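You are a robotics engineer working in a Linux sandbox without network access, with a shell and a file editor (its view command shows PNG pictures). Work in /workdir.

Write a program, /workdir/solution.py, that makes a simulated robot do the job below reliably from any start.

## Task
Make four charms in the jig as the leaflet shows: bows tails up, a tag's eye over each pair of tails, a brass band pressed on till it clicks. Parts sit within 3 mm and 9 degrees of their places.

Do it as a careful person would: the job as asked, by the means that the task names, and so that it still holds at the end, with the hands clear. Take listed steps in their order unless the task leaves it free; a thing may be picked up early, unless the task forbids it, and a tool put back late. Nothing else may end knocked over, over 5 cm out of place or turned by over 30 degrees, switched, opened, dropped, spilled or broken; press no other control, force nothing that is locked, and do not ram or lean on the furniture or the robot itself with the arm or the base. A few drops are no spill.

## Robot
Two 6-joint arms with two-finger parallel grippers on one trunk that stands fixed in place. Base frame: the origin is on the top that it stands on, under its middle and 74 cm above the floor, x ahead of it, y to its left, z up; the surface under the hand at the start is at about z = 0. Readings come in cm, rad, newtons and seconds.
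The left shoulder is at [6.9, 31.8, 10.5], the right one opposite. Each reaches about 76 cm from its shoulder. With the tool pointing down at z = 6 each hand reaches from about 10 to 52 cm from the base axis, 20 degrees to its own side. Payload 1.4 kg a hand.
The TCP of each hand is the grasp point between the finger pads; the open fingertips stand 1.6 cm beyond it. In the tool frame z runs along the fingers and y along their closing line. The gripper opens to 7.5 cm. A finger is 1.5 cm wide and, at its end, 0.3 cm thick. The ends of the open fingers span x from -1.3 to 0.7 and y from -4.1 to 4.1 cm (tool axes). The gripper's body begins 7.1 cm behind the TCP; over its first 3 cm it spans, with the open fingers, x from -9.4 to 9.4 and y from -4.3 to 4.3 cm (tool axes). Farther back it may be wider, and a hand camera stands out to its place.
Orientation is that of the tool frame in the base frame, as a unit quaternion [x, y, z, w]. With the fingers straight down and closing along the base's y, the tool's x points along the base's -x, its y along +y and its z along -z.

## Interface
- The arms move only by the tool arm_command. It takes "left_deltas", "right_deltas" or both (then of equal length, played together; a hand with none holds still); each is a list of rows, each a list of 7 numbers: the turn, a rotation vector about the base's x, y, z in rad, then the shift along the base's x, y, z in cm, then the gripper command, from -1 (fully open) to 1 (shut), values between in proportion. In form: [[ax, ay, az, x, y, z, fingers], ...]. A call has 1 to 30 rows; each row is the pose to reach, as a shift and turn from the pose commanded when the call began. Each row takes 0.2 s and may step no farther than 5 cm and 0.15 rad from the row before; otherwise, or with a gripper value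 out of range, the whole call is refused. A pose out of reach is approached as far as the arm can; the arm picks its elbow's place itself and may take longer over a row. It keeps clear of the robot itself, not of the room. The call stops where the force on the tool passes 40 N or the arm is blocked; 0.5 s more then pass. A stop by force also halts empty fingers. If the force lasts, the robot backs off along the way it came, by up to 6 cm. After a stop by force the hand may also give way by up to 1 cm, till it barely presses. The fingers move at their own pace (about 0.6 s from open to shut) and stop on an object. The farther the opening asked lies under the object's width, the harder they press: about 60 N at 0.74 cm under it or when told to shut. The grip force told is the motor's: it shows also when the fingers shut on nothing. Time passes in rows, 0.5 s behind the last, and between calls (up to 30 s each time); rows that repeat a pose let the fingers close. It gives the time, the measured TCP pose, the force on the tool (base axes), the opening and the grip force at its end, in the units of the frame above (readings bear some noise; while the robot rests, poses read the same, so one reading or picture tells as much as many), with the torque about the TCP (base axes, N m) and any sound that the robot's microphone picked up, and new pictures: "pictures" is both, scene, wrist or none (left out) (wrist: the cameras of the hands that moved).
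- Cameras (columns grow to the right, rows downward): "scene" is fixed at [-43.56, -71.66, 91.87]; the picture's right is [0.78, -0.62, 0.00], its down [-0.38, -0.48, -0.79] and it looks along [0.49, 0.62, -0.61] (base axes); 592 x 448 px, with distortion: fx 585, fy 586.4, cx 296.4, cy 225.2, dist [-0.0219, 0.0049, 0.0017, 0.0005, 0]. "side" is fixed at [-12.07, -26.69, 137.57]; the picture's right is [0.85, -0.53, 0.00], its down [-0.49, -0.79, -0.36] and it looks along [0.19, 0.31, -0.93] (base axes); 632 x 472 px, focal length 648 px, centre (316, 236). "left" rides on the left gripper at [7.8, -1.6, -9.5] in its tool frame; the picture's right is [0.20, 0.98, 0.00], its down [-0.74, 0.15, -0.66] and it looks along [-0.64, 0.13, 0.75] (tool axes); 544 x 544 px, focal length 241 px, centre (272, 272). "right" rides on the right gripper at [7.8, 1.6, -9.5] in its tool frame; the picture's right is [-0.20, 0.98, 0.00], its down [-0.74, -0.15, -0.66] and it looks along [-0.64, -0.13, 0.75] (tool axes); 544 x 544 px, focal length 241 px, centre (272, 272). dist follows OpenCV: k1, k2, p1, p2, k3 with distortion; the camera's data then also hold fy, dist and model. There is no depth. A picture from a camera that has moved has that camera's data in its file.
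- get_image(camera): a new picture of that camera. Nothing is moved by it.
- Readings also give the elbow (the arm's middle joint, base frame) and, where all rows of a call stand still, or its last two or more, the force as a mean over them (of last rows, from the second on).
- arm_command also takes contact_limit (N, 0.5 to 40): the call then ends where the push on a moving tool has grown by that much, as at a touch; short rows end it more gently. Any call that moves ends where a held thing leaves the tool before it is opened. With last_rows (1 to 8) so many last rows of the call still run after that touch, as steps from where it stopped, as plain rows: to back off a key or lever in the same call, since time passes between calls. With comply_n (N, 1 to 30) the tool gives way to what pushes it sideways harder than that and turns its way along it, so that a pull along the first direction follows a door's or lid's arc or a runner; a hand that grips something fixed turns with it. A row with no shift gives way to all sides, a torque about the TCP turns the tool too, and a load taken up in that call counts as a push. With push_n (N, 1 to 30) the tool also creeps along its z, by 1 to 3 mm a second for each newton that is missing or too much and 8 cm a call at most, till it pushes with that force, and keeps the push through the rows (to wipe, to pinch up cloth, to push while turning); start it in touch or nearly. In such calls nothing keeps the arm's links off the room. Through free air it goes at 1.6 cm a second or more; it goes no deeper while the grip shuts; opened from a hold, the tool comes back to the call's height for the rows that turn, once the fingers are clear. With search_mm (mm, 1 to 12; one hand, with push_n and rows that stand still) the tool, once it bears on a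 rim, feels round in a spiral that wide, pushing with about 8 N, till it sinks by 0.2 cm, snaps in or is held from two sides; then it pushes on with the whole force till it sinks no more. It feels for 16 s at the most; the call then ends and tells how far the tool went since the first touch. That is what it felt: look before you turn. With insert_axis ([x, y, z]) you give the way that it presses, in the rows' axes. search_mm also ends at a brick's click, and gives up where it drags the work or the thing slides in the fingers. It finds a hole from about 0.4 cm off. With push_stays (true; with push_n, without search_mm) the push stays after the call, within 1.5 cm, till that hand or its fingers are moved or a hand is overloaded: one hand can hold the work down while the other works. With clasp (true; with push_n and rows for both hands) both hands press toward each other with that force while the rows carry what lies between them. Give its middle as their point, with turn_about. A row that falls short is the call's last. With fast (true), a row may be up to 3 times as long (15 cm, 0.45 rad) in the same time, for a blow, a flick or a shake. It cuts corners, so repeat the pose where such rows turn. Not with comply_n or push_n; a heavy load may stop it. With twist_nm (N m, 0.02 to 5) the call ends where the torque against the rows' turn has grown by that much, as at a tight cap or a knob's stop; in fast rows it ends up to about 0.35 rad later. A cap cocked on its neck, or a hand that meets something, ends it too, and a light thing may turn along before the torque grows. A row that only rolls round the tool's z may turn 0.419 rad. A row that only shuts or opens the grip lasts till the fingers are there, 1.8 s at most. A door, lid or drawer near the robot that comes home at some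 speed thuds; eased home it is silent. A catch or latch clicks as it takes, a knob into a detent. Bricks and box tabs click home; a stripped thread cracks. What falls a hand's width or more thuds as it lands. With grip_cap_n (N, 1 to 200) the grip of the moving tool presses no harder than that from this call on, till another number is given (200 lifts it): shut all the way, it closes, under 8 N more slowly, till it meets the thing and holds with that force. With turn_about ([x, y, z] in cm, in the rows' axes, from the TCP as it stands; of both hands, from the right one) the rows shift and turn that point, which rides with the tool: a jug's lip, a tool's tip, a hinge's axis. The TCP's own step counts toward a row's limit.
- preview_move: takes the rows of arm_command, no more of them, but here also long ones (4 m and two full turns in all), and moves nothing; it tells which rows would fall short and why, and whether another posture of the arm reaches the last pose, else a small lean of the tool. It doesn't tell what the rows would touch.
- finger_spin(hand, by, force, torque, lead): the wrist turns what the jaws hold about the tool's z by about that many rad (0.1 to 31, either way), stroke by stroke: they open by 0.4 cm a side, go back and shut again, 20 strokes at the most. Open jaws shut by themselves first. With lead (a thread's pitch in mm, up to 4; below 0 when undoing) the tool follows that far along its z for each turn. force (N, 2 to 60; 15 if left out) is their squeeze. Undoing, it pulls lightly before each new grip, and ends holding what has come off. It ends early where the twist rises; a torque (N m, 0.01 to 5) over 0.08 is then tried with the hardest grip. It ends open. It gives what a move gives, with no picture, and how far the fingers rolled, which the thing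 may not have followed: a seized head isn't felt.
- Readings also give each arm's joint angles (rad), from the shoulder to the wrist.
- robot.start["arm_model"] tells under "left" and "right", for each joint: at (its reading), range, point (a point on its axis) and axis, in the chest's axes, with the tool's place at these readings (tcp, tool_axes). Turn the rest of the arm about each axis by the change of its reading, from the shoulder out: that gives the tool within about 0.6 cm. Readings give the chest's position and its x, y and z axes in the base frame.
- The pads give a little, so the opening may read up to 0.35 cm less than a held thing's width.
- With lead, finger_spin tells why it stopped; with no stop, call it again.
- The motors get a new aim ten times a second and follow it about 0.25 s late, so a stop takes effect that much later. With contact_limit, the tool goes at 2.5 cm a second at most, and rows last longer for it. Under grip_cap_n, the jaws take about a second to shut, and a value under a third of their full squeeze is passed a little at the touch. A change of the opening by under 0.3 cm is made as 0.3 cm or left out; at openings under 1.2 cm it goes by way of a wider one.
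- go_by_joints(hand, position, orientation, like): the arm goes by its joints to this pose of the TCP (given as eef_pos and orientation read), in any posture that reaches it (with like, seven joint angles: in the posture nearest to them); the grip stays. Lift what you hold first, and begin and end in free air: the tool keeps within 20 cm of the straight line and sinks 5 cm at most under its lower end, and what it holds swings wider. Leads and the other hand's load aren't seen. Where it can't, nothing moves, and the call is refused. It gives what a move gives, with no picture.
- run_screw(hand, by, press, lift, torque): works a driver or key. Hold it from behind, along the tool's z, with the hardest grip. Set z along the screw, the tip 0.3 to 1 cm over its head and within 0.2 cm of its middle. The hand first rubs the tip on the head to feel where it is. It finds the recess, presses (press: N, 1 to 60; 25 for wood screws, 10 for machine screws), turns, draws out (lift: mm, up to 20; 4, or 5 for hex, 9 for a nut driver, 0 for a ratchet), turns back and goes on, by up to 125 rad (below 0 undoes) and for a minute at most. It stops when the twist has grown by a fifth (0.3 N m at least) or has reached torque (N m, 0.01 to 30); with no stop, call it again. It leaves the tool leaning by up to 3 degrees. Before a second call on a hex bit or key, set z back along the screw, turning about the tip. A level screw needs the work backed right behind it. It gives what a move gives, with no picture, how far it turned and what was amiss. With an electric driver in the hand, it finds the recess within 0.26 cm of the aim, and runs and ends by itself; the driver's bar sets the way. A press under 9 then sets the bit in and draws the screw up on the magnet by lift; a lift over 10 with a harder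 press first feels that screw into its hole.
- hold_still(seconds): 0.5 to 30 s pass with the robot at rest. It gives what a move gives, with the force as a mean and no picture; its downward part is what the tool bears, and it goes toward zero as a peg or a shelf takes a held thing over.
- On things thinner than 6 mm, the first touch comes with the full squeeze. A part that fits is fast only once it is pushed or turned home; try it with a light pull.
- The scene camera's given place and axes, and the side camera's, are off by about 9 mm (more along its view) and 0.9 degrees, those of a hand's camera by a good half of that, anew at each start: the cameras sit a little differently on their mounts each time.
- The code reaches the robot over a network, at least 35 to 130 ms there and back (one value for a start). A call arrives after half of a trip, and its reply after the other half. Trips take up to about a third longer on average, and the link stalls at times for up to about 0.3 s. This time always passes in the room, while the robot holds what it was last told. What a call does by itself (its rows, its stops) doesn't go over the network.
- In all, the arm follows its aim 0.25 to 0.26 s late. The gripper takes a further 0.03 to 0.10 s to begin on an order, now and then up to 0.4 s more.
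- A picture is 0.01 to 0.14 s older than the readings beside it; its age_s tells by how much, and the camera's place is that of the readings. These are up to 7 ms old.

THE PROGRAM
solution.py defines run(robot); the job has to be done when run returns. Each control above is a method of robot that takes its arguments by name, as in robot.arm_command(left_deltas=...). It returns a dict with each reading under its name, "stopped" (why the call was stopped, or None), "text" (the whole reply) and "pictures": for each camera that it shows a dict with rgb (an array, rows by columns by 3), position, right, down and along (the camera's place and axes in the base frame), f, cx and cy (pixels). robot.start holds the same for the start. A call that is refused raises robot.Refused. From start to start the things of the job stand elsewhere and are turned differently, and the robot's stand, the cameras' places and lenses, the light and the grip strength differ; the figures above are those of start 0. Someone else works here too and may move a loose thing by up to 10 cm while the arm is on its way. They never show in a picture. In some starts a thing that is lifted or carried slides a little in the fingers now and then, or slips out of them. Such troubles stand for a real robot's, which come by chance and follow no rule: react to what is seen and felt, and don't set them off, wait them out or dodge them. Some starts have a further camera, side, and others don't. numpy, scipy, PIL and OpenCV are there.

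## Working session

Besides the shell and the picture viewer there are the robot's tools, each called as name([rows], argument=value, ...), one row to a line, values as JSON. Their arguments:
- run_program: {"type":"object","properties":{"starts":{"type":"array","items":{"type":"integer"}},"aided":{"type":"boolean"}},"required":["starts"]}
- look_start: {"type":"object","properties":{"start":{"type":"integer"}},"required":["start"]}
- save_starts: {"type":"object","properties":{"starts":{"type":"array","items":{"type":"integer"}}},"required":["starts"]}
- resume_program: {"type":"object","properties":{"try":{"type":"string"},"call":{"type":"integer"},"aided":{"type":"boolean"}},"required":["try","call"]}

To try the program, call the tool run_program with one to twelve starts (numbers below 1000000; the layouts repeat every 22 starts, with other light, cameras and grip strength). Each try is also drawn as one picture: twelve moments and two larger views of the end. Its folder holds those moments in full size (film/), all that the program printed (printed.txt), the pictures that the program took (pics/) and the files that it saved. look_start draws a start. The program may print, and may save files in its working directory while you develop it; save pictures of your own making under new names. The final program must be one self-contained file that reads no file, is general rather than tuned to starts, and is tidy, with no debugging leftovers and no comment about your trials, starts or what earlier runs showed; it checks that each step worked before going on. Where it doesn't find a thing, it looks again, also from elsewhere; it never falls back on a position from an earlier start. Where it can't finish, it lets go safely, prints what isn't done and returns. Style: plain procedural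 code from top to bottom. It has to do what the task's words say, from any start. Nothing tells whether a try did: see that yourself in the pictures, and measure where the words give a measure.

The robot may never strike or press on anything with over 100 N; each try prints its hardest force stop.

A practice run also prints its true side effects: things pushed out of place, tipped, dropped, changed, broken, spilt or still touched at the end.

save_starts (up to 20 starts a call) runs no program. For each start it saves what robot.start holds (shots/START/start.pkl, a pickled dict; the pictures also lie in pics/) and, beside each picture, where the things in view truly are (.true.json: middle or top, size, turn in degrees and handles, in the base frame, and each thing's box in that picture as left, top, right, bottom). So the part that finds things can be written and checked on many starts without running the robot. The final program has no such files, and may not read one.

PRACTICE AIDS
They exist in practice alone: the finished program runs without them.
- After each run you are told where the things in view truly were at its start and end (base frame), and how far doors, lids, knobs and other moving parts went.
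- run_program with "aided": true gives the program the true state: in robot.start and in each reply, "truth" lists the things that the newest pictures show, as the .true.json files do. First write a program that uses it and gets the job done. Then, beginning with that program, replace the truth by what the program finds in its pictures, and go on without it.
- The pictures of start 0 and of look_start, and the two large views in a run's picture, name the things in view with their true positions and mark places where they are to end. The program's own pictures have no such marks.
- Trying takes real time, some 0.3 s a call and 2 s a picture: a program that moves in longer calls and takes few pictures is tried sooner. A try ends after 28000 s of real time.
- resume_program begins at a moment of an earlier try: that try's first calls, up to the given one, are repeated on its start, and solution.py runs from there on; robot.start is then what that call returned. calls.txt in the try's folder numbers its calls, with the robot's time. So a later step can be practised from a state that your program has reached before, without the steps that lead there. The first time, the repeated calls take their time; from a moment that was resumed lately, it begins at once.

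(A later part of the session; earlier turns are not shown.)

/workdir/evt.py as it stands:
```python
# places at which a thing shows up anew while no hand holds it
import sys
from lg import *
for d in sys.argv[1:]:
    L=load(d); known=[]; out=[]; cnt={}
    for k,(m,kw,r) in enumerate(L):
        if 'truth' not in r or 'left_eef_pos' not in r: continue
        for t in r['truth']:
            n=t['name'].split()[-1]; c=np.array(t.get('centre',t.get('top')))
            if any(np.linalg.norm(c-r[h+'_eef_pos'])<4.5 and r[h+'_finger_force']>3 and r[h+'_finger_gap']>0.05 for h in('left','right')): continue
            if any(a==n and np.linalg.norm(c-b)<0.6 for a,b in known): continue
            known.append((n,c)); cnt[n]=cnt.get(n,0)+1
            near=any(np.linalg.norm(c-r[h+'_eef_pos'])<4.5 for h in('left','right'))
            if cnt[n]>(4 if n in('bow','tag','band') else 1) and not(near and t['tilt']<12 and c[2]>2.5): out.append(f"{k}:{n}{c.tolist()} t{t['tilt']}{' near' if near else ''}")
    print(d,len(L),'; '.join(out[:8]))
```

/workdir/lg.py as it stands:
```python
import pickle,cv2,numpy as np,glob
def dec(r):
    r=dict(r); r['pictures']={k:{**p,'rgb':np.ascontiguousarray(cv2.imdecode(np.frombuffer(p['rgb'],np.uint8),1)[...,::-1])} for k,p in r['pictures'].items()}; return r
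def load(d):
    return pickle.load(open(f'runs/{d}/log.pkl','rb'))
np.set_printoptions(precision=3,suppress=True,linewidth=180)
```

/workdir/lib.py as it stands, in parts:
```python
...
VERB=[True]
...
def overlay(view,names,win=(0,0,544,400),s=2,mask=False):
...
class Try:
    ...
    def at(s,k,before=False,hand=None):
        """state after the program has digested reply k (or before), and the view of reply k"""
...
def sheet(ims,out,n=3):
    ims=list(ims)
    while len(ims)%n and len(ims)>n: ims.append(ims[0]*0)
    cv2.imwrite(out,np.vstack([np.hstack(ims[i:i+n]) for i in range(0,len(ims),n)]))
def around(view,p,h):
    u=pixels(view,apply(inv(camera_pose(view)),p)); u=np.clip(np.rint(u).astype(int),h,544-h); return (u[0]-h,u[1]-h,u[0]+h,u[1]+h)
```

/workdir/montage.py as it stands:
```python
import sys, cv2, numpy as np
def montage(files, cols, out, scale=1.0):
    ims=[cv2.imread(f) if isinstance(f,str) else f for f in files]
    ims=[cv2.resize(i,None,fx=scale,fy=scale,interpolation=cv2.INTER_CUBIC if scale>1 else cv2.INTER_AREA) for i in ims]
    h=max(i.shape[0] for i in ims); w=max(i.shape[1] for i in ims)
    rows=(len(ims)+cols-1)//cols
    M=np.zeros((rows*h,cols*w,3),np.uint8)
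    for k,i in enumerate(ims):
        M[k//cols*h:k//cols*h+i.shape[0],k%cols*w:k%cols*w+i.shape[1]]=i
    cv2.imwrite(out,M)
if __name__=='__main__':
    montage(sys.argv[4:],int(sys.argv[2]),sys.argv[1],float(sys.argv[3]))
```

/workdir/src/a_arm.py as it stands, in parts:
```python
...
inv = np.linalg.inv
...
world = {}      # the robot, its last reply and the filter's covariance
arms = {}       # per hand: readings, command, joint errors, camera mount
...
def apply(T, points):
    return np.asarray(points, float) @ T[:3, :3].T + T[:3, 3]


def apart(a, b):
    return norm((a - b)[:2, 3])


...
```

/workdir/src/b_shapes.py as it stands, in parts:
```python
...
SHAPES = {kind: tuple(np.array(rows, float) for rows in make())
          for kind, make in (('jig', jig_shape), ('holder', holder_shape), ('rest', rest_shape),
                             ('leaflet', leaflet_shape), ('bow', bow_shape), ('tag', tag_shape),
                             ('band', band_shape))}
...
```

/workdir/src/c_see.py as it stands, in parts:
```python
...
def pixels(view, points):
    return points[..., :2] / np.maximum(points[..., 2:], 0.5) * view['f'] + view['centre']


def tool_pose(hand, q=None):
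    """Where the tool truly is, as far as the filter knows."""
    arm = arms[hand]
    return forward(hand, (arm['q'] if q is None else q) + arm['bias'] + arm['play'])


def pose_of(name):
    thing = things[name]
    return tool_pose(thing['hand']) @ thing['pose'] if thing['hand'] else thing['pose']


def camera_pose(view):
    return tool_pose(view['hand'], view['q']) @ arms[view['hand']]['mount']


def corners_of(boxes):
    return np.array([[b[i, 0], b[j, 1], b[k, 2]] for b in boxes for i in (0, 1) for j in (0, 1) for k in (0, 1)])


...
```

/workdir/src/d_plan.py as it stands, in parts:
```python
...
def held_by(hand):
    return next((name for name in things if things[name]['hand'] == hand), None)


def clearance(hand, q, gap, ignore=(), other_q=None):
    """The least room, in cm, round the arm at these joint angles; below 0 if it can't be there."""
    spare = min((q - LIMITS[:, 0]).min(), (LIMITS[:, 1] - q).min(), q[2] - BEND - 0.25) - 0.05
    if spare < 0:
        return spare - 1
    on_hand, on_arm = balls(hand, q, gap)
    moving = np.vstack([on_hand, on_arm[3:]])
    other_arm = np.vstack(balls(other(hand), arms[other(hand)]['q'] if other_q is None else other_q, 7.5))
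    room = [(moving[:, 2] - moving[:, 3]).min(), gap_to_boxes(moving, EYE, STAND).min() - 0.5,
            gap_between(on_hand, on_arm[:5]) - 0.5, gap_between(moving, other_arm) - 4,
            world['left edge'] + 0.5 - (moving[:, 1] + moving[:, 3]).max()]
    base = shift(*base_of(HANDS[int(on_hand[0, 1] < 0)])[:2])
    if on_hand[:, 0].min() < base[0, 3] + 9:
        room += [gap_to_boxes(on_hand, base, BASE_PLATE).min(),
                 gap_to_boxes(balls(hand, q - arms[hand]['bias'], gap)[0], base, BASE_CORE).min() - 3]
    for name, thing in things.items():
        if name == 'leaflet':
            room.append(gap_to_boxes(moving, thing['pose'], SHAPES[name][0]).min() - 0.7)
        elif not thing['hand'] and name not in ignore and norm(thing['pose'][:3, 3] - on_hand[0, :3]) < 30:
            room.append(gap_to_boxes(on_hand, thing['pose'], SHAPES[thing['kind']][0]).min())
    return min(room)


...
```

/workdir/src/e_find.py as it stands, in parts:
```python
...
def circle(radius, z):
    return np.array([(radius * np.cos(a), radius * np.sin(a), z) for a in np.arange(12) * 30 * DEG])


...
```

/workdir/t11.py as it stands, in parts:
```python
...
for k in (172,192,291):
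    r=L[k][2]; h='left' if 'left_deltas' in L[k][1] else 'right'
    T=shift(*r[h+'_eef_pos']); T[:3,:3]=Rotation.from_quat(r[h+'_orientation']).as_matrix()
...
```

run_program(starts=[47,58,60,62,66,70,74,76,78,81,83,64], aided=true)

```text
start 47: the program ran to its end; ended at 406 s after 278 calls; force stops 0; side effects: none; picture: runs/018_start47/film.png
truly, at the start (base frame, cm): stiff-tailed bow middle [13.7, 6.8, 2.8], turned -122.0 degrees; blank tag middle [17.1, -37.3, 2.0], turned 0.0 degrees; stiff-tailed bow middle [9.8, 0.7, 2.8], turned -122.0 degrees; blank tag middle [17.2, -41.7, 2.0], turned 0.0 degrees; stiff-tailed bow middle [19.1, 3.4, 2.8], turned -122.0 degrees; blank tag middle [17.2, -46.1, 2.0], turned 0.0 degrees; stiff-tailed bow middle [15.2, -2.7, 2.8], turned -122.0 degrees; blank tag middle [17.2, -50.5, 2.0], turned 0.0 degrees; brass crimp band middle [33.5, -54.0, 0.5], turned -3.0 degrees; brass crimp band middle [16.1, -12.9, 0.5], turned -177.0 degrees; brass crimp band middle [33.7, -43.6, 0.5], turned -175.0 degrees; brass crimp band middle [32.4, -22.6, 0.5], turned 178.0 degrees; tag rest middle [20.2, -43.8, 0.9], turned -90.0 degrees; red cord cone middle [63.6, 27.0, 8.4], turned -90.0 degrees; bow holder middle [14.5, 2.0, 0.8], turned -122.0 degrees; leaflet middle [49.7, -9.2, 13.3], turned -102.0 degrees
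truly, at the end (base frame, cm): stiff-tailed bow middle [26.9, -5.0, 2.8], turned 90.0 degrees; blank tag middle [25.1, -24.9, 2.8], turned -1.0 degrees; stiff-tailed bow middle [26.9, -25.0, 2.8], turned 90.0 degrees; blank tag middle [25.0, -5.0, 2.8], turned 0.0 degrees; stiff-tailed bow middle [26.9, -18.3, 2.8], turned 90.0 degrees; blank tag middle [25.1, -11.7, 2.8], turned 0.0 degrees; stiff-tailed bow middle [26.9, -11.6, 2.8], turned 90.0 degrees; blank tag middle [25.0, -18.3, 2.8], turned 0.0 degrees; brass crimp band middle [26.9, -11.6, 3.5], turned 52.0 degrees; brass crimp band middle [26.9, -25.0, 3.5], turned 135.0 degrees; brass crimp band middle [26.9, -18.3, 3.5], turned -131.0 degrees; brass crimp band middle [26.9, -5.0, 3.5], turned 131.0 degrees; tag rest middle [20.2, -43.8, 0.9], turned -90.0 degrees; bow holder middle [14.5, 2.0, 0.8], turned -122.0 degrees; red cord cone middle [63.6, 27.0, 8.4], turned -90.0 degrees
126 BLOCKED bow 2 0.3 [0.235 0.048 0.62 ] 0.0 0.0
132 BLOCKED bow 2 0.3 [0.03  0.11  0.617] 0.0 0.0
calls 279 real 1463 cpu 57

start 58: the program ran to its end; ended at 389 s after 266 calls; force stops 0; side effects: none; picture: runs/018_start58/film.png
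truly, at the start (base frame, cm): stiff-tailed bow middle [11.4, 51.9, 2.8], turned -108.0 degrees; blank tag middle [14.2, -5.1, 2.0], turned -20.0 degrees; stiff-tailed bow middle [9.2, 45.0, 2.8], turned -108.0 degrees; blank tag middle [12.7, -9.2, 2.0], turned -20.0 degrees; stiff-tailed bow middle [17.5, 49.9, 2.8], turned -108.0 degrees; blank tag middle [11.2, -13.4, 2.0], turned -20.0 degrees; stiff-tailed bow middle [15.3, 43.1, 2.8], turned -108.0 degrees; blank tag middle [9.7, -17.5, 2.0], turned -20.0 degrees; brass crimp band middle [9.2, 17.9, 0.5], turned -40.0 degrees; brass crimp band middle [15.7, -15.7, 1.3], turned 126.0 degrees; brass crimp band middle [19.5, -4.9, 1.3], turned -20.0 degrees; brass crimp band middle [32.6, 16.9, 0.5], turned -68.0 degrees; leaflet middle [49.0, 20.7, 13.3], turned -96.0 degrees; box of crimp bands middle [58.6, -24.0, 4.0], turned -96.0 degrees; tag rest middle [14.8, -12.3, 0.9], turned -110.0 degrees; bow holder middle [13.4, 47.5, 0.8], turned -108.0 degrees
truly, at the end (base frame, cm): stiff-tailed bow middle [21.9, 10.2, 2.8], turned 90.0 degrees; blank tag middle [20.0, 29.8, 2.8], turned 0.0 degrees; stiff-tailed bow middle [21.9, 16.7, 2.8], turned 90.0 degrees; blank tag middle [20.1, 23.3, 2.8], turned 0.0 degrees; stiff-tailed bow middle [21.9, 23.3, 2.8], turned -90.0 degrees; blank tag middle [20.0, 16.7, 2.8], turned 1.0 degrees; stiff-tailed bow middle [21.9, 29.8, 2.8], turned -90.0 degrees; blank tag middle [20.0, 10.1, 2.8], turned -1.0 degrees; brass crimp band middle [21.9, 16.7, 3.5], turned -8.0 degrees; brass crimp band middle [21.9, 10.2, 3.5], turned 50.0 degrees; brass crimp band middle [21.9, 23.3, 3.5], turned 42.0 degrees; brass crimp band middle [21.9, 29.8, 3.5], turned -8.0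 degrees; bow holder middle [13.4, 47.4, 0.8], turned -108.0 degrees; tape measure middle [8.6, -82.2, 0.9], turned -90.0 degrees; dish middle [22.1, -81.0, 1.3], turned 0.0 degrees; tag rest middle [14.8, -12.3, 0.9], turned -110.0 degrees
calls 267 real 1415 cpu 54

start 60: the program ran to its end; ended at 435 s after 300 calls; force stops 0; side effects: none; picture: runs/018_start60/film.png
truly, at the start (base frame, cm): stiff-tailed bow middle [12.4, 19.6, 2.8], turned -127.0 degrees; blank tag middle [19.1, -39.7, 2.0], turned -7.0 degrees; stiff-tailed bow middle [8.1, 13.8, 2.8], turned -127.0 degrees; blank tag middle [18.6, -44.1, 2.0], turned -7.0 degrees; stiff-tailed bow middle [17.5, 15.7, 2.8], turned -127.0 degrees; blank tag middle [18.0, -48.4, 2.0], turned -7.0 degrees; stiff-tailed bow middle [13.2, 10.0, 2.8], turned -127.0 degrees; blank tag middle [17.5, -52.8, 2.0], turned -7.0 degrees; brass crimp band middle [28.6, -18.8, 1.3], turned -165.0 degrees; brass crimp band middle [33.8, -42.8, 0.5], turned 34.0 degrees; brass crimp band middle [34.6, -50.5, 0.5], turned -27.0 degrees; brass crimp band middle [34.7, -23.3, 0.5], turned 178.0 degrees; leaflet middle [52.2, -26.8, 13.3], turned -99.0 degrees; red cord cone middle [63.6, 27.0, 8.4], turned -90.0 degrees; tag rest middle [21.3, -46.6, 0.9], turned -97.0 degrees; bow holder middle [12.8, 14.8, 0.8], turned -127.0 degrees
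truly, at the end (base frame, cm): stiff-tailed bow middle [26.9, -24.8, 2.8], turned 89.0 degrees; blank tag middle [25.0, -11.7, 2.8], turned 1.0 degrees; stiff-tailed bow middle [26.9, -18.2, 2.8], turned -90.0 degrees; blank tag middle [25.0, -5.1, 2.8], turned 0.0 degrees; stiff-tailed bow middle [26.9, -5.1, 2.8], turned -90.0 degrees; blank tag middle [25.0, -18.3, 2.8], turned 0.0 degrees; stiff-tailed bow middle [26.9, -11.6, 2.8], turned -90.0 degrees; blank tag middle [25.0, -24.9, 2.8], turned 0.0 degrees; brass crimp band middle [26.9, -24.8, 3.5], turned -154.0 degrees; brass crimp band middle [26.9, -18.2, 3.5], turned 96.0 degrees; brass crimp band middle [26.9, -11.6, 3.5], turned 21.0 degrees; brass crimp band middle [26.9, -5.1, 3.5], turned 177.0 degrees; tag rest middle [21.3, -46.6, 0.9], turned -97.0 degrees; bow holder middle [12.8, 14.7, 0.8], turned -127.0 degrees; red cord cone middle [63.6, 27.0, 8.4], turned -90.0 degrees
19 RELAY band 13
220 GONE band 13
221 REPLAN band 13
calls 301 real 1581 cpu 56

start 62: the program ran to its end; ended at 461 s after 296 calls; force stops 0; side effects: none; picture: runs/018_start62/film.png
truly, at the start (base frame, cm): stiff-tailed bow middle [19.8, 36.3, 2.8], turned -107.0 degrees; blank tag middle [34.2, -18.1, 2.0], turned -16.0 degrees; stiff-tailed bow middle [17.7, 29.4, 2.8], turned -107.0 degrees; blank tag middle [33.0, -22.3, 2.0], turned -16.0 degrees; stiff-tailed bow middle [25.9, 34.4, 2.8], turned -107.0 degrees; blank tag middle [31.8, -26.5, 2.0], turned -16.0 degrees; stiff-tailed bow middle [23.8, 27.5, 2.8], turned -107.0 degrees; blank tag middle [30.6, -30.8, 2.0], turned -16.0 degrees; brass crimp band middle [30.0, -12.4, 0.5], turned 81.0 degrees; brass crimp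 band middle [25.9, -9.2, 1.3], turned 10.0 degrees; brass crimp band middle [16.2, 11.2, 0.5], turned 9.0 degrees; brass crimp band middle [17.6, -21.2, 0.5], turned 174.0 degrees; tag rest middle [35.3, -25.2, 0.9], turned -106.0 degrees; leaflet middle [49.9, 12.3, 13.3], turned -107.0 degrees; bow holder middle [21.8, 31.9, 0.8], turned -107.0 degrees; box of crimp bands middle [63.6, -39.0, 4.0], turned -96.0 degrees
truly, at the end (base frame, cm): stiff-tailed bow middle [26.9, 1.7, 2.8], turned -90.0 degrees; blank tag middle [25.0, -4.9, 2.8], turned 0.0 degrees; stiff-tailed bow middle [26.9, -5.0, 2.8], turned -90.0 degrees; blank tag middle [25.1, 1.7, 2.8], turned 0.0 degrees; stiff-tailed bow middle [26.9, 14.9, 2.8], turned -90.0 degrees; blank tag middle [25.0, 8.3, 2.8], turned 1.0 degrees; stiff-tailed bow middle [26.9, 8.4, 2.8], turned -90.0 degrees; blank tag middle [25.0, 14.9, 2.8], turned 1.0 degrees; brass crimp band middle [26.9, 8.4, 3.5], turned -23.0 degrees; brass crimp band middle [26.9, 14.9, 3.5], turned -86.0 degrees; brass crimp band middle [26.9, -5.0, 3.5], turned 84.0 degrees; brass crimp band middle [26.9, 1.7, 3.5], turned -171.0 degrees; bow holder middle [21.8, 31.9, 0.8], turned -107.0 degrees; tag rest middle [35.3, -25.2, 0.9], turned -106.0 degrees
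15 GONE band 15
16 REPLAN band 15
24 RELAY band 15
calls 297 real 1572 cpu 64

start 66: the program ran to its end; ended at 405 s after 273 calls; force stops 0; side effects: none; picture: runs/018_start66/film.png
truly, at the start (base frame, cm): stiff-tailed bow middle [15.5, 41.3, 2.8], turned -50.0 degrees; blank tag middle [17.6, -4.5, 2.0], turned -32.0 degrees; stiff-tailed bow middle [20.0, 35.8, 2.8], turned -50.0 degrees; blank tag middle [15.3, -8.3, 2.0], turned -32.0 degrees; stiff-tailed bow middle [20.4, 45.4, 2.8], turned -50.0 degrees; blank tag middle [12.9, -12.0, 2.0], turned -32.0 degrees; stiff-tailed bow middle [25.0, 39.9, 2.8], turned -50.0 degrees; blank tag middle [10.6, -15.7, 2.0], turned -32.0 degrees; brass crimp band middle [26.2, -7.4, 1.3], turned -97.0 degrees; brass crimp band middle [39.4, 14.2, 0.5], turned 19.0 degrees; brass crimp band middle [37.3, 3.7, 0.5], turned 178.0 degrees; bow holder middle [20.2, 40.6, 0.8], turned -50.0 degrees; box of crimp bands middle [63.6, -29.0, 4.0], turned -96.0 degrees; tag rest middle [16.7, -11.7, 0.9], turned -122.0 degrees
truly, at the end (base frame, cm): stiff-tailed bow middle [26.9, 5.2, 2.8], turned -90.0 degrees; blank tag middle [25.1, 24.9, 2.8], turned 0.0 degrees; stiff-tailed bow middle [26.9, 11.7, 2.8], turned -90.0 degrees; blank tag middle [25.0, 18.3, 2.8], turned 0.0 degrees; stiff-tailed bow middle [26.9, 24.9, 2.8], turned -90.0 degrees; blank tag middle [25.1, 11.7, 2.8], turned 0.0 degrees; stiff-tailed bow middle [26.9, 18.2, 2.8], turned -90.0 degrees; blank tag middle [25.0, 5.1, 2.8], turned 0.0 degrees; brass crimp band middle [26.9, 5.2, 3.5], turned -23.0 degrees; brass crimp band middle [26.9, 11.7, 3.5], turned 21.0 degrees; brass crimp band middle [26.9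, 24.9, 3.5], turned 51.0 degrees; brass crimp band middle [26.9, 18.2, 3.5], turned -153.0 degrees; bow holder middle [20.2, 40.6, 0.8], turned -50.0 degrees; tag rest middle [16.7, -11.7, 0.9], turned -122.0 degrees; dish middle [27.1, -86.0, 1.3], turned 0.0 degrees
calls 274 real 1443 cpu 54

start 70: the program ran to its end; ended at 498 s after 361 calls; force stops 0; side effects: none; picture: runs/018_start70/film.png
truly, at the start (base frame, cm): stiff-tailed bow middle [27.0, 17.6, 2.8], turned -82.0 degrees; blank tag middle [22.1, -40.2, 2.0], turned -12.0 degrees; stiff-tailed bow middle [28.1, 10.5, 2.8], turned -82.0 degrees; blank tag middle [21.1, -44.5, 2.0], turned -12.0 degrees; stiff-tailed bow middle [33.4, 18.5, 2.8], turned -82.0 degrees; blank tag middle [20.2, -48.8, 2.0], turned -12.0 degrees; stiff-tailed bow middle [34.4, 11.4, 2.8], turned -82.0 degrees; blank tag middle [19.2, -53.1, 2.0], turned -12.0 degrees; brass crimp band middle [36.7, -22.6, 0.5], turned -96.0 degrees; brass crimp band middle [31.8, -25.1, 0.5], turned -37.0 degrees; brass crimp band middle [28.6, -33.3, 0.5], turned 101.0 degrees; brass crimp band middle [31.6, -21.0, 0.5], turned 78.0 degrees; bow holder middle [30.7, 14.5, 0.8], turned -82.0 degrees; red cord cone middle [63.6, 27.0, 8.4], turned -90.0 degrees; tag rest middle [23.6, -47.3, 0.9], turned -102.0 degrees; leaflet middle [53.9, -4.0, 13.3], turned -76.0 degrees
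truly, at the end (base frame, cm): stiff-tailed bow middle [26.9, -5.1, 2.8], turned -90.0 degrees; blank tag middle [25.0, -5.1, 2.8], turned 0.0 degrees; stiff-tailed bow middle [26.9, -24.9, 2.8], turned -90.0 degrees; blank tag middle [25.0, -18.3, 2.8], turned -1.0 degrees; stiff-tailed bow middle [26.9, -11.7, 2.8], turned -90.0 degrees; blank tag middle [25.1, -11.6, 2.8], turned 0.0 degrees; stiff-tailed bow middle [26.9, -18.4, 2.8], turned -90.0 degrees; blank tag middle [25.0, -24.9, 2.8], turned -1.0 degrees; brass crimp band middle [26.9, -18.4, 3.5], turned -109.0 degrees; brass crimp band middle [26.9, -5.1, 3.5], turned -38.0 degrees; brass crimp band middle [26.9, -24.9, 3.5], turned 96.0 degrees; brass crimp band middle [26.9, -11.7, 3.5], turned 47.0 degrees; tag rest middle [23.6, -47.3, 0.9], turned -102.0 degrees; bow holder middle [30.7, 14.5, 0.8], turned -82.0 degrees; red cord cone middle [63.6, 27.0, 8.4], turned -90.0 degrees
25 BLOCKED bow 1 0.3 [-0.01   0.024  0.677] 0.01 0.01
32 BLOCKED bow 1 0.3 [ 0.113 -0.042  0.664] 0.01 0.01
41 BLOCKED bow 1 0.3 [ 0.079 -0.052  0.67 ] 0.01 0.01
111 BLOCKED bow 2 0 [-0.081 -0.019  0.716] -0.0 -0.0
117 BLOCKED bow 2 0.3 [-0.068  0.017  0.567] -0.0 -0.0
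124 BLOCKED bow 2 0.3 [0.075 0.049 0.649] -0.0 -0.0
131 BLOCKED bow 2 0.3 [0.032 0.066 0.639] -0.0 -0.0
140 BLOCKED bow 2 0.3 [0.076 0.05  0.637] -0.0 -0.0
149 BLOCKED bow 2 0 [-0.023  0.09   0.775] -0.0 -0.0
150 TROUBLE bow 1 the bow does not go in
calls 362 real 1748 cpu 67

start 74: the program ran to its end; ended at 365 s after 260 calls; force stops 0; side effects: none; picture: runs/018_start74/film.png
truly, at the start (base frame, cm): stiff-tailed bow middle [26.9, 47.4, 2.8], turned -116.0 degrees; blank tag middle [12.3, -5.7, 2.0], turned 3.0 degrees; stiff-tailed bow middle [23.8, 40.9, 2.8], turned -116.0 degrees; blank tag middle [12.6, -10.1, 2.0], turned 3.0 degrees; stiff-tailed bow middle [32.7, 44.7, 2.8], turned -116.0 degrees; blank tag middle [12.8, -14.5, 2.0], turned 3.0 degrees; stiff-tailed bow middle [29.6, 38.2, 2.8], turned -116.0 degrees; blank tag middle [13.0, -18.9, 2.0], turned 3.0 degrees; brass crimp band middle [35.7, 5.5, 0.5], turned 36.0 degrees; brass crimp band middle [35.3, 23.6, 0.5], turned -177.0 degrees; brass crimp band middle [33.2, -2.2, 0.5], turned -171.0 degrees; brass crimp band middle [36.0, -18.5, 0.5], turned 76.0 degrees; bow holder middle [28.2, 42.8, 0.8], turned -116.0 degrees; box of crimp bands middle [63.6, -29.0, 4.0], turned -96.0 degrees; leaflet middle [56.3, 7.4, 13.3], turned -104.0 degrees; tag rest middle [15.7, -12.1, 0.9], turned -87.0 degrees
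truly, at the end (base frame, cm): stiff-tailed bow middle [26.9, 5.1, 2.8], turned -90.0 degrees; blank tag middle [25.0, 24.8, 2.8], turned 0.0 degrees; stiff-tailed bow middle [26.9, 11.7, 2.8], turned -90.0 degrees; blank tag middle [25.0, 18.3, 2.8], turned 0.0 degrees; stiff-tailed bow middle [26.9, 18.2, 2.8], turned -90.0 degrees; blank tag middle [25.0, 11.7, 2.8], turned 0.0 degrees; stiff-tailed bow middle [26.9, 24.9, 2.8], turned -90.0 degrees; blank tag middle [25.1, 5.1, 2.8], turned -1.0 degrees; brass crimp band middle [26.9, 18.2, 3.5], turned 64.0 degrees; brass crimp band middle [26.9, 24.9, 3.5], turned -171.0 degrees; bow holder middle [28.2, 42.7, 0.8], turned -116.0 degrees; tag rest middle [15.7, -12.1, 0.9], turned -87.0 degrees; dish middle [27.1, -86.0, 1.3], turned 0.0 degrees
calls 261 real 1284 cpu 48

start 76: the program ran to its end; ended at 398 s after 271 calls; force stops 0; side effects: none; picture: runs/018_start76/film.png
truly, at the start (base frame, cm): stiff-tailed bow middle [7.6, 59.5, 2.8], turned -68.0 degrees; blank tag middle [10.4, 1.4, 2.0], turned 2.0 degrees; stiff-tailed bow middle [10.3, 52.8, 2.8], turned -68.0 degrees; blank tag middle [10.5, -3.0, 2.0], turned 2.0 degrees; stiff-tailed bow middle [13.5, 61.9, 2.8], turned -68.0 degrees; blank tag middle [10.7, -7.4, 2.0], turned 2.0 degrees; stiff-tailed bow middle [16.2, 55.2, 2.8], turned -68.0 degrees; blank tag middle [10.8, -11.8, 2.0], turned 2.0 degrees; brass crimp band middle [26.5, -18.7, 0.5], turned 49.0 degrees; brass crimp band middle [28.6, 4.3, 0.5], turned 0.0 degrees; brass crimp band middle [22.2, 7.7, 0.5], turned -84.0 degrees; brass crimp band middle [18.8, -20.6, 0.5], turned -126.0 degrees; leaflet middle [45.3, 18.9, 13.3], turned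 -86.0 degrees; box of crimp bands middle [53.6, -19.0, 4.0], turned -96.0 degrees; bow holder middle [11.9, 57.3, 0.8], turned -68.0 degrees; tag rest middle [13.6, -5.1, 0.9], turned -88.0 degrees
truly, at the end (base frame, cm): stiff-tailed bow middle [16.9, 15.2, 2.8], turned -90.0 degrees; blank tag middle [15.1, 34.8, 2.8], turned 0.0 degrees; stiff-tailed bow middle [16.9, 34.9, 2.8], turned -90.0 degrees; blank tag middle [15.1, 28.3, 2.8], turned 1.0 degrees; stiff-tailed bow middle [16.9, 21.7, 2.8], turned -90.0 degrees; blank tag middle [15.0, 21.8, 2.8], turned 0.0 degrees; stiff-tailed bow middle [16.9, 28.3, 2.8], turned -90.0 degrees; blank tag middle [15.1, 15.1, 2.8], turned 2.0 degrees; brass crimp band middle [16.9, 21.7, 3.5], turned 126.0 degrees; brass crimp band middle [16.9, 34.9, 3.5], turned 13.0 degrees; brass crimp band middle [16.9, 28.3, 3.5], turned 5.0 degrees; brass crimp band middle [16.9, 15.2, 3.5], turned 172.0 degrees; bow holder middle [11.5, 57.3, 0.8], turned -69.0 degrees; dish middle [17.1, -76.0, 1.3], turned 0.0 degrees; tape measure middle [3.6, -77.2, 0.9], turned -90.0 degrees; leaflet middle [45.3, 18.9, 13.3], turned -86.0 degrees
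calls 272 real 1486 cpu 56

start 78: the program ran to its end; ended at 21 s after 8 calls; force stops 0; side effects: none; picture: runs/018_start78/film.png
truly, at the start (base frame, cm): stiff-tailed bow middle [11.3, 13.4, 2.8], turned -91.0 degrees; blank tag middle [30.5, -37.6, 2.0], turned -13.0 degrees; stiff-tailed bow middle [11.2, 6.2, 2.8], turned -91.0 degrees; blank tag middle [29.5, -41.9, 2.0], turned -13.0 degrees; stiff-tailed bow middle [17.7, 13.3, 2.8], turned -91.0 degrees; blank tag middle [28.6, -46.2, 2.0], turned -13.0 degrees; stiff-tailed bow middle [17.6, 6.1, 2.8], turned -91.0 degrees; blank tag middle [27.6, -50.4, 2.0], turned -13.0 degrees; brass crimp band middle [21.2, -62.8, 0.5], turned 169.0 degrees; brass crimp band middle [2.0, -53.0, 0.5], turned -68.0 degrees; tag rest middle [32.0, -44.7, 0.9], turned -103.0 degrees; leaflet middle [54.8, -11.9, 13.3], turned -90.0 degrees; red cord cone middle [63.6, 27.0, 8.4], turned -90.0 degrees; bow holder middle [14.4, 9.7, 0.8], turned -91.0 degrees; box of crimp bands middle [63.6, -59.0, 4.0], turned -96.0 degrees
truly, at the end (base frame, cm): stiff-tailed bow middle [11.3, 13.4, 2.8], turned -91.0 degrees; blank tag middle [30.5, -37.6, 2.0], turned -13.0 degrees; stiff-tailed bow middle [11.2, 6.2, 2.8], turned -91.0 degrees; blank tag middle [29.5, -41.9, 2.0], turned -13.0 degrees; stiff-tailed bow middle [17.7, 13.3, 2.8], turned -91.0 degrees; blank tag middle [28.6, -46.2, 2.0], turned -13.0 degrees; stiff-tailed bow middle [17.6, 6.1, 2.8], turned -91.0 degrees; blank tag middle [27.6, -50.4, 2.0], turned -13.0 degrees; brass crimp band middle [36.2, -6.6, 0.5], turned 168.0 degrees; brass crimp band middle [21.2, -62.8, 0.5], turned 169.0 degrees; brass crimp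 band middle [25.0, -18.9, 1.3], turned -177.0 degrees; brass crimp band middle [2.0, -53.0, 0.5], turned -68.0 degrees; tag rest middle [32.0, -44.7, 0.9], turned -103.0 degrees; bow holder middle [14.4, 9.7, 0.8], turned -91.0 degrees; leaflet middle [54.8, -11.9, 13.3], turned -90.0 degrees; red cord cone middle [63.6, 27.0, 8.4], turned -90.0 degrees
Stopped: the arm was stopped.
Not done: the bow of charm 1, the tag of charm 1, the band of charm 1, the bow of charm 2, the bow of charm 3, the bow of charm 4, the tag of charm 2, the tag of charm 3, the tag of charm 4, the band of charm 2, the band of charm 3, the band of charm 4.
calls 9 real 63 cpu 7

start 81: the program ran to its end; ended at 406 s after 287 calls; force stops 0; side effects: none; picture: runs/018_start81/film.png
truly, at the start (base frame, cm): stiff-tailed bow middle [11.8, 19.1, 2.8], turned -127.0 degrees; blank tag middle [22.2, -27.4, 2.0], turned -1.0 degrees; stiff-tailed bow middle [7.4, 13.4, 2.8], turned -127.0 degrees; blank tag middle [22.1, -31.8, 2.0], turned -1.0 degrees; stiff-tailed bow middle [16.9, 15.2, 2.8], turned -127.0 degrees; blank tag middle [22.0, -36.2, 2.0], turned -1.0 degrees; stiff-tailed bow middle [12.5, 9.5, 2.8], turned -127.0 degrees; blank tag middle [21.9, -40.6, 2.0], turned -1.0 degrees; brass crimp band middle [32.7, -14.3, 0.5], turned 95.0 degrees; brass crimp band middle [40.7, -39.1, 0.5], turned 13.0 degrees; brass crimp band middle [38.4, -26.0, 0.5], turned -61.0 degrees; brass crimp band middle [34.5, 2.0, 0.5], turned -2.0 degrees; tag rest middle [25.1, -34.1, 0.9], turned -91.0 degrees; red cord cone middle [63.6, 37.0, 8.4], turned -90.0 degrees; leaflet middle [58.1, -8.5, 13.3], turned -91.0 degrees; box of crimp bands middle [63.6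, -49.0, 4.0], turned -96.0 degrees
truly, at the end (base frame, cm): stiff-tailed bow middle [26.9, -14.8, 2.8], turned -90.0 degrees; blank tag middle [25.0, -8.3, 2.8], turned 0.0 degrees; stiff-tailed bow middle [26.9, -8.3, 2.8], turned -90.0 degrees; blank tag middle [25.1, -1.6, 2.8], turned -1.0 degrees; stiff-tailed bow middle [26.9, 5.0, 2.8], turned -90.0 degrees; blank tag middle [25.0, -14.8, 2.8], turned 0.0 degrees; stiff-tailed bow middle [26.9, -1.7, 2.8], turned -90.0 degrees; blank tag middle [25.0, 5.0, 2.8], turned 0.0 degrees; brass crimp band middle [26.9, 5.0, 3.5], turned 50.0 degrees; brass crimp band middle [26.9, -8.3, 3.5], turned 41.0 degrees; brass crimp band middle [26.9, -1.7, 3.5], turned -47.0 degrees; brass crimp band middle [26.9, -14.8, 3.5], turned -94.0 degrees; tag rest middle [25.1, -34.1, 0.9], turned -91.0 degrees; bow holder middle [12.2, 14.3, 0.8], turned -128.0 degrees; red cord cone middle [63.6, 37.0, 8.4], turned -90.0 degrees
calls 288 real 1481 cpu 53

start 83: the program ran to its end; ended at 439 s after 290 calls; force stops 0; side effects: none; picture: runs/018_start83/film.png
truly, at the start (base frame, cm): stiff-tailed bow middle [15.8, 50.7, 2.8], turned -121.0 degrees; blank tag middle [23.6, -6.9, 2.0], turned 0.0 degrees; stiff-tailed bow middle [12.1, 44.6, 2.8], turned -121.0 degrees; blank tag middle [23.6, -11.3, 2.0], turned 0.0 degrees; stiff-tailed bow middle [21.3, 47.5, 2.8], turned -121.0 degrees; blank tag middle [23.6, -15.7, 2.0], turned 0.0 degrees; stiff-tailed bow middle [17.6, 41.3, 2.8], turned -121.0 degrees; blank tag middle [23.6, -20.1, 2.0], turned 0.0 degrees; brass crimp band middle [28.7, -0.7, 0.5], turned -35.0 degrees; brass crimp band middle [13.6, -21.0, 0.5], turned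 -34.0 degrees; brass crimp band middle [32.4, -8.4, 1.3], turned -92.0 degrees; brass crimp band middle [16.8, -11.1, 0.5], turned -162.0 degrees; bow holder middle [16.7, 46.0, 0.8], turned -121.0 degrees; tag rest middle [26.6, -13.5, 0.9], turned -90.0 degrees; box of crimp bands middle [63.6, -29.0, 4.0], turned -96.0 degrees; leaflet middle [49.6, 12.7, 13.3], turned -80.0 degrees
truly, at the end (base frame, cm): stiff-tailed bow middle [26.9, 5.2, 2.8], turned 90.0 degrees; blank tag middle [25.0, 24.9, 2.8], turned 0.0 degrees; blank tag middle [25.0, 18.3, 2.8], turned 0.0 degrees; stiff-tailed bow middle [26.9, 11.6, 2.8], turned -90.0 degrees; blank tag middle [25.0, 5.1, 2.8], turned 0.0 degrees; stiff-tailed bow middle [26.9, 24.9, 2.8], turned -90.0 degrees; blank tag middle [25.0, 11.7, 2.8], turned -1.0 degrees; brass crimp band middle [26.9, 24.9, 3.5], turned 49.0 degrees; brass crimp band middle [26.9, 5.2, 3.5], turned -58.0 degrees; brass crimp band middle [26.9, 18.3, 3.5], turned -152.0 degrees; brass crimp band middle [26.9, 11.6, 3.5], turned -35.0 degrees; bow holder middle [16.7, 46.0, 0.8], turned -121.0 degrees; tag rest middle [26.6, -13.5, 0.9], turned -90.0 degrees; dish middle [27.1, -86.0, 1.3], turned 0.0 degrees
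19 RELAY band 17
calls 291 real 1540 cpu 56

start 64: the program ran to its end; ended at 420 s after 308 calls; force stops 0; side effects: none; picture: runs/018_start64/film.png
truly, at the start (base frame, cm): stiff-tailed bow middle [14.0, 46.1, 2.8], turned -56.0 degrees; blank tag middle [19.5, -5.7, 2.0], turned -13.0 degrees; stiff-tailed bow middle [18.0, 40.1, 2.8], turned -56.0 degrees; blank tag middle [18.5, -10.0, 2.0], turned -13.0 degrees; stiff-tailed bow middle [19.3, 49.7, 2.8], turned -56.0 degrees; blank tag middle [17.5, -14.2, 2.0], turned -13.0 degrees; stiff-tailed bow middle [23.3, 43.7, 2.8], turned -56.0 degrees; blank tag middle [16.5, -18.5, 2.0], turned -13.0 degrees; brass crimp band middle [40.6, 8.1, 0.5], turned 35.0 degrees; brass crimp band middle [35.2, -13.7, 0.5], turned -104.0 degrees; brass crimp band middle [30.7, -32.7, 0.5], turned -2.0 degrees; brass crimp band middle [12.5, 15.9, 0.5], turned -166.0 degrees; box of crimp bands middle [63.6, -29.0, 4.0], turned -96.0 degrees; tag rest middle [20.9, -12.8, 0.9], turned -103.0 degrees; bow holder middle [18.6, 44.9, 0.8], turned -56.0 degrees; leaflet middle [54.4, 5.2, 13.3], turned -91.0 degrees
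truly, at the end (base frame, cm): stiff-tailed bow middle [26.9, 11.8, 2.8], turned -90.0 degrees; blank tag middle [25.1, 24.9, 2.8], turned 0.0 degrees; stiff-tailed bow middle [26.9, 5.1, 2.8], turned -90.0 degrees; blank tag middle [25.0, 18.3, 2.8], turned -1.0 degrees; stiff-tailed bow middle [26.9, 18.3, 2.8], turned -90.0 degrees; blank tag middle [25.1, 11.7, 2.8], turned 3.0 degrees; stiff-tailed bow middle [26.9, 24.9, 2.8], turned -90.0 degrees; blank tag middle [25.1, 5.1, 2.8], turned -1.0 degrees; brass crimp band middle [26.9, 24.9, 3.5], turned 95.0 degrees; brass crimp band middle [26.9, 18.3, 3.5], turned -57.0 degrees; brass crimp band middle [26.9, 11.8, 3.5], turned 42.0 degrees; bow holder middle [18.6, 44.9, 0.8], turned -56.0 degrees; tag rest middle [20.9, -12.8, 0.9], turned -103.0 degrees; tape measure middle [13.6, -87.2, 0.9], turned -90.0 degrees; dish middle [27.1, -86.0, 1.3], turned 0.0 degrees
27 BLOCKED bow 4 0.3 [ 0.172 -0.083  0.689] 0.0 0.0
33 BLOCKED bow 4 0.3 [-0.07   0.004  0.586] 0.0 0.0
40 BLOCKED bow 4 0 [-0.075 -0.013  0.827] 0.0 0.0
45 BLOCKED bow 4 0.3 [ 0.023 -0.014  0.7  ] 0.0 0.0
50 BLOCKED bow 4 0.3 [ 0.072 -0.031  0.681] 0.0 0.0
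calls 309 real 1546 cpu 50
```

```bash
cd /workdir && cat > g11.py <<'E'
from lib import *
L=load('018_start78')
for k in range(5,len(L)): print(k,L[k][2]['stopped'],L[k][2]['text'][:330].replace('\n',' | '))
E
python3 g11.py | cut -c1-420; tail -12 runs/018_start78/trace.txt | cut -c1-200; python3 evt.py 018_start{47,58,60,62,66,70,74,76,81,83,64} | cut -c1-400; cat tru.py | cut -c1-250
```

```text
5 None time: 9.4 | left_eef_pos: [26.52, 15.66, 19.83] | left_orientation: [0.302, 0.943, -0.042, 0.13] | left_contact_force: [-0.5, 1.1, -0.9] | left_torque: [0.0, -0.04, -0.02] | left_finger_gap: 7.51 | left_finger_force: 0.1 | left_joint angles: [0.609, -0.127, 0.0, 1.639, 1.356, 1.567, -0.009] | left_elbow: [4.91, 30.81, 36.71] | right_eef_pos: [25.
6 None time: 11.3 | left_eef_pos: [14.62, 11.85, 16.25] | left_orientation: [0.541, 0.841, 0.0, 0.006] | left_contact_force: [1.1, -0.7, 1.3] | left_torque: [-0.05, -0.05, -0.01] | left_finger_gap: 7.51 | left_finger_force: 0.1 | left_joint angles: [1.134, -0.103, 0.0, 1.773, 1.461, 1.578, -0.009] | left_elbow: [5.71, 30.7, 36.81] | right_eef_pos: [25.7
7 None time: 19.9 | left_eef_pos: [24.35, 33.09, 16.13] | left_orientation: [-0.073, 0.996, 0.016, -0.042] | left_contact_force: [-0.8, -1.2, 0.1] | left_torque: [0.0, -0.06, 0.05] | left_finger_gap: 7.51 | left_finger_force: 0.1 | left_joint angles: [-0.136, -0.079, 0.0, 1.775, 1.527, 1.609, 0.012] | left_elbow: [5.89, 29.98, 36.8] | left hand out of r
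8 None time: 20.7 | left_eef_pos: [24.35, 33.09, 16.13] | left_orientation: [-0.073, 0.996, 0.016, -0.042] | left_contact_force: [1.2, -0.6, 0.3] | left_mean force: [0.69, -0.37, 0.1] | left_torque: [0.0, -0.02, 0.04] | left_finger_gap: 7.51 | left_finger_force: 0.0 | left_joint angles: [-0.136, -0.079, 0.0, 1.775, 1.527, 1.609, 0.012] | left_elbow: [5.
6 align holder 154 0.98 15.0 [ 0.001  0.008 -0.003  0.525  0.423  0.415] [0.004 0.005 0.002 0.01  0.01  0.029]
6 fixture rest 0.830178 [ 30.5 -45.5]
6 align rest 0 0.0 0.0 [0. 0. 0. 0. 0. 0.] [0.006 0.01  0.06  1.161 1.036 0.444]
6 align rest 128 0.95 0.8 [-0.003 -0.002 -0.033  0.101 -0.237  0.044] [0.003 0.003 0.002 0.016 0.018 0.036]
6 align rest 0 0.0 0.0 [0. 0. 0. 0. 0. 0.] [0.006 0.01  0.009 0.594 0.316 0.448]
6 align rest 38 1.0 4.0 [ 0.005  0.002  0.004 -0.275  0.305 -0.177] [0.005 0.003 0.002 0.047 0.027 0.064]
6 align rest 0 0.0 0.0 [0. 0. 0. 0. 0. 0.] [0.01  0.006 0.008 0.294 0.395 0.228]
6 align rest 103 0.97 0.8 [ 0.     0.007  0.001 -0.302 -0.056 -0.257] [0.002 0.003 0.004 0.074 0.132 0.064]
6 align rest 110 0.99 1.8 [-0.007  0.005 -0.001 -0.222 -0.203  0.034] [0.003 0.003 0.002 0.024 0.02  0.042]
6 align rest 52 1.0 0.4 [-0.004 -0.002 -0.001 -0.019 -0.182  0.295] [0.003 0.004 0.004 0.098 0.137 0.073]
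6 parts band [(array([ 24.7, -18.9,   0.8]), 5), (array([36.4, -7.4,  0. ]), 3)]
6 travel left [25.696 33.473 16.   ] 1
018_start47 279 
018_start58 267 
018_start60 301 23:band[34.7, -15.9, 0.5] t0 near; 220:band[35.4, -22.9, 0.5] t0
018_start62 297 15:band[23.0, -8.1, 1.3] t0; 28:band[33.4, 5.1, 0.5] t0 near
018_start66 274 
018_start70 362 157:bow[33.2, -12.7, 2.0] t0 near
018_start74 261 
018_start76 272 
018_start81 288 
018_start83 291 23:band[33.0, 9.7, 0.5] t0 near
018_start64 309 
from lib import *
def truth_of(T,k,kind,p):
    c=[t for t in T.L[k][2].get('truth',[]) if t['name'].split()[-1]==kind]
    return min(c,key=lambda t:norm(np.array(t['centre'])-p)) if c else None
MID={'bow':2.0,'tag':.15,'band':.5}
def cmp(T,ks,name):
    kind=name.split()[0]
    for k in ks:
        T.at(k)
        if name not in things: continue
        P=pose_of(name); p=apply(P,(0,0,MID[kind])); t=truth_of(T,k,kind,p); h=things[name]['hand']
        if t: print(k,'est',p.round(2),round(np.degrees(yaw_of(P))),'true',t['centre'],t['yaw'],t['tilt'],'F',arms[h]['force'] if h else '', 'ax',tool_pose(h)[:3,2].round(2) if h else '')
if __name__=='__main__':
    import sys
    cmp(Try(sys.argv[1]),eval(sys.argv[2]),sys.argv[3])
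```

```bash
cd /workdir && cat > g11.py <<'E'
from lib import *
T=Try('018_start78'); L=T.L
t=L[7][2]['text']; print(t[t.index('left hand out'):][:500]); 
for r in L[7][1]['left_deltas']: print(np.round(r,2))
T.at(6); print(world['left edge'],arms['left']['parking'],arms['left']['bias'],arms['right']['q'])
E
python3 g11.py | cut -c1-520; python3 tru.py 018_start70 "range(14,50,2)" "bow 1" | cut -c1-150;
```

```text
left hand out of reach, approached as far as the arm can: row 11 (row 11: joint 4 at its end (1 is at the shoulder); short by 1.3 cm and 0.07 rad)
right_eef_pos: [25.79, -29.95, 15.97]
right_orientation: [-0.003, 1.0, -0.002, -0.001]
right_contact_force: [-1.3, 0.4, -0.7]
right_torque: [-0.01, -0.03, 0.04]
right_finger_gap: 7.51
right_finger_force: 0.1
right_joint angles: [0.007, -0.105, 0.0, 1.789, 1.461, 1.574, 0.0]
right_elbow: [5.2, -30.0, 36.8]
left joints allow a turn about the tool's z of
[ 0.01  0.    0.07  1.18  0.69  0.01 -1.  ]
[ 0.02  0.    0.2   3.36  2.3   0.04 -1.  ]
[ 0.03  0.01  0.34  5.29  4.18  0.06 -1.  ]
[ 0.04  0.01  0.47  6.93  6.29  0.09 -1.  ]
[ 0.05  0.02  0.61  8.25  8.59  0.12 -1.  ]
[ 0.05  0.02  0.74  9.24 11.02  0.16 -1.  ]
[ 0.06  0.03  0.87  9.88 13.55  0.19 -1.  ]
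[ 0.07  0.04  1.01 10.17 16.12  0.23 -1.  ]
[ 0.08  0.05  1.14 10.11 18.68  0.27 -1.  ]
[ 0.08  0.07  1.28  9.69 21.19  0.31 -1.  ]
[ 0.09  0.07  1.34  9.36 22.41  0.34 -1.  ]
47.0 [ 0.175 -0.099  1.781  1.46   1.571  0.   ] [-0.027 -0.022  0.011 -0.086  0.041  0.011] [ 0.006 -0.106  1.789  1.46   1.575  0.   ]
14 est [25.96 17.68  2.81] 9 true [27.0, 17.6, 2.8] -82.0 0 F  ax 
16 est [25.86 17.72  5.07] 9 true [26.9, 17.6, 5.1] -82.0 1 F [-1.4  0.8  0.5] ax [-0.02  0.01 -1.  ]
18 est [26.06 -4.85  8.51] 1 true [26.8, -5.1, 8.5] -102.0 1 F [ 1.2 -3.9  1. ] ax [ 0.  0. -1.]
20 est [26.19 -5.    4.17] 1 true [27.0, -5.2, 4.1] -102.0 1 F [ 1.4 -0.1  2.3] ax [ 0. -0. -1.]
22 est [26.16 -4.98  4.06] 1 true [27.0, -5.2, 4.0] -102.0 1 F [ 3.8 -5.4  0.9] ax [ 0.  0. -1.]
24 est [26.1  -4.89  3.78] 0 true [26.9, -5.1, 3.7] -103.0 1 F [ 2.  -3.4  3.4] ax [ 0. -0. -1.]
26 est [26.07 -4.88  4.11] 0 true [26.9, -5.1, 4.0] -103.0 1 F [-0.9  1.3 -1.1] ax [-0.  0. -1.]
28 est [26.08 -4.79  3.91] 8 true [26.9, -5.0, 3.8] -96.0 1 F [ 0.9 -2.6  1.3] ax [-0.  0. -1.]
30 est [26.15 -4.89  3.91] 8 true [27.0, -5.1, 3.8] -96.0 1 F [0.2 0.9 0. ] ax [-0.  0. -1.]
32 est [26.23 -4.97  3.76] 8 true [27.0, -5.1, 3.7] -96.0 1 F [ 3.2 -4.2  6.3] ax [ 0.01 -0.01 -1.  ]
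34 est [26.16 -4.9   4.8 ] -7 true [27.0, -5.1, 4.7] -110.0 1 F [-1.2  2.2 -1.5] ax [ 0. -0. -1.]
36 est [26.09 -4.86  3.82] -7 true [26.9, -5.0, 3.8] -110.0 1 F [-2.3  4.2 -1.8] ax [ 0.    0.01 -1.  ]
38 est [26.14 -4.96  3.81] -7 true [27.0, -5.1, 3.7] -110.0 1 F [-2.5  2.6 -1.9] ax [ 0.  0. -1.]
40 est [26.21 -5.04  3.77] -7 true [27.0, -5.2, 3.7] -110.0 1 F [ 2.5 -3.3  2.6] ax [ 0.01 -0.   -1.  ]
42 est [26.04 -4.82  4.03] -7 true [26.9, -5.0, 3.9] -110.0 1 F [-1.1  0.5 -1.3] ax [-0.  0. -1.]
44 est [26.13 -5.02  3.92] 15 true [26.9, -5.2, 3.9] -89.0 1 F [-1.7  2.1 -0.7] ax [ 0.  0. -1.]
46 est [26.06 -4.95  3.19] 14 true [26.9, -5.1, 3.1] -87.0 1 F [-0.2  2.1  0.9] ax [ 0. -0. -1.]
48 est [26.21 -4.95  2.8 ] 1 true [26.9, -5.1, 2.8] -89.0 0 F  ax 
```

```bash
cd /workdir && cat > g12.py <<'E'
from lib import *
VERB[0]=False
ims=[]
for d,ks in (('018_start70',(16,18,20,105,107)),('018_start64',(22,24)),('018_start47',(120,)),('018_start81',(20,)),('018_start66',(20,))):
    T=Try(d)
    for k in ks:
        v=T.at(k); h=v['hand']; n=held_by(h)
        if not n: ims.append(ims[0]*0); continue
        w=around(v,apply(pose_of(n),(0,0,1.2)),60)
        im=overlay(v,[],w,2.5)
        for u in pixels(v,apply(inv(camera_pose(v))@pose_of(n),corners_of(SHAPES['bow'][0][:1]))): cv2.circle(im,tuple(((u+.5-w[:2])*2.5).astype(int)),2,(255,255,0),-1)
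        cv2.putText(im,d[4:]+' '+str(k),(4,18),0,.6,(255,255,0),2); ims.append(im)
sheet(ims,'v/a.png',5)
E
python3 g12.py
```

```text
(no output)
```

View /workdir/v/a.png

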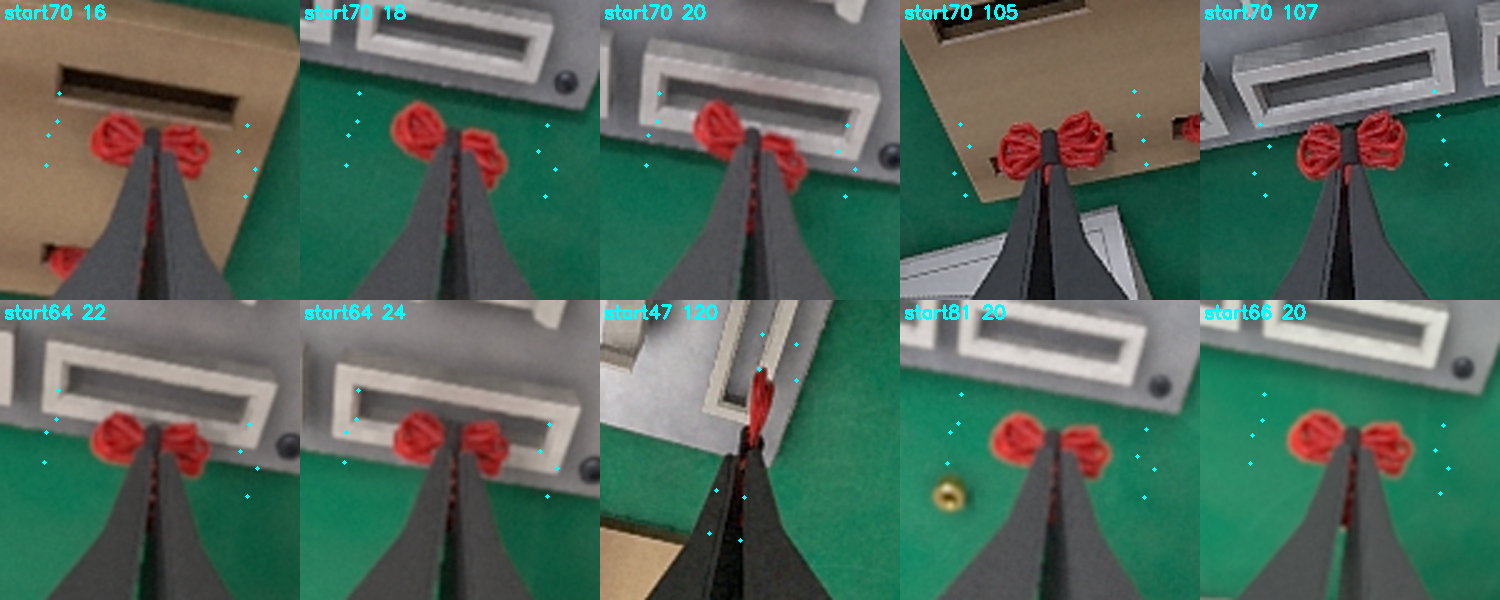

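```bash
cd /workdir && cat > g13.py <<'E'
from lib import *
import json
VERB[0]=False
ims=[]
for d,ks in (('018_start70',(11,12,13,49,50)),('018_start66',(14,15,16,29,30))):
    T=Try(d)
    print([t for t in T.L[ks[0]][2]['truth'] if 'stiff' in t['name']][0])
    for k in ks:
        v=T.at(k); h=v['hand']; n=min([n for n in things if n.startswith('bow')],key=lambda n:apart(pose_of(n),tool_pose(h)))
        w=around(v,apply(pose_of(n),(0,0,1.5)),50)
        im=overlay(v,[],w,3)
        for u in pixels(v,apply(inv(camera_pose(v))@pose_of(n),[(0,y,z) for y in (-2.3,-1.7,-1.1,1.1,1.7,2.3) for z in (0,1.3,1.8)])): cv2.circle(im,tuple(((u+.5-w[:2])*3).astype(int)),2,(255,255,0),-1)
        cv2.putText(im,d[4:]+' '+str(k),(4,18),0,.6,(255,255,0),2); ims.append(im)
sheet(ims,'v/a.png',5)
E
python3 g13.py | cut -c1-400
```

```text
{'name': 'stiff-tailed bow', 'centre': [27.0, 17.6, 2.8], 'size': [4.6, 0.8, 4.0], 'yaw': -82.0, 'tilt': 0, 'foot_top_z': [0.8, 4.8]}
{'name': 'stiff-tailed bow', 'centre': [15.5, 41.3, 2.8], 'size': [4.6, 0.8, 4.0], 'yaw': -50.0, 'tilt': 0, 'foot_top_z': [0.8, 4.8]}
```

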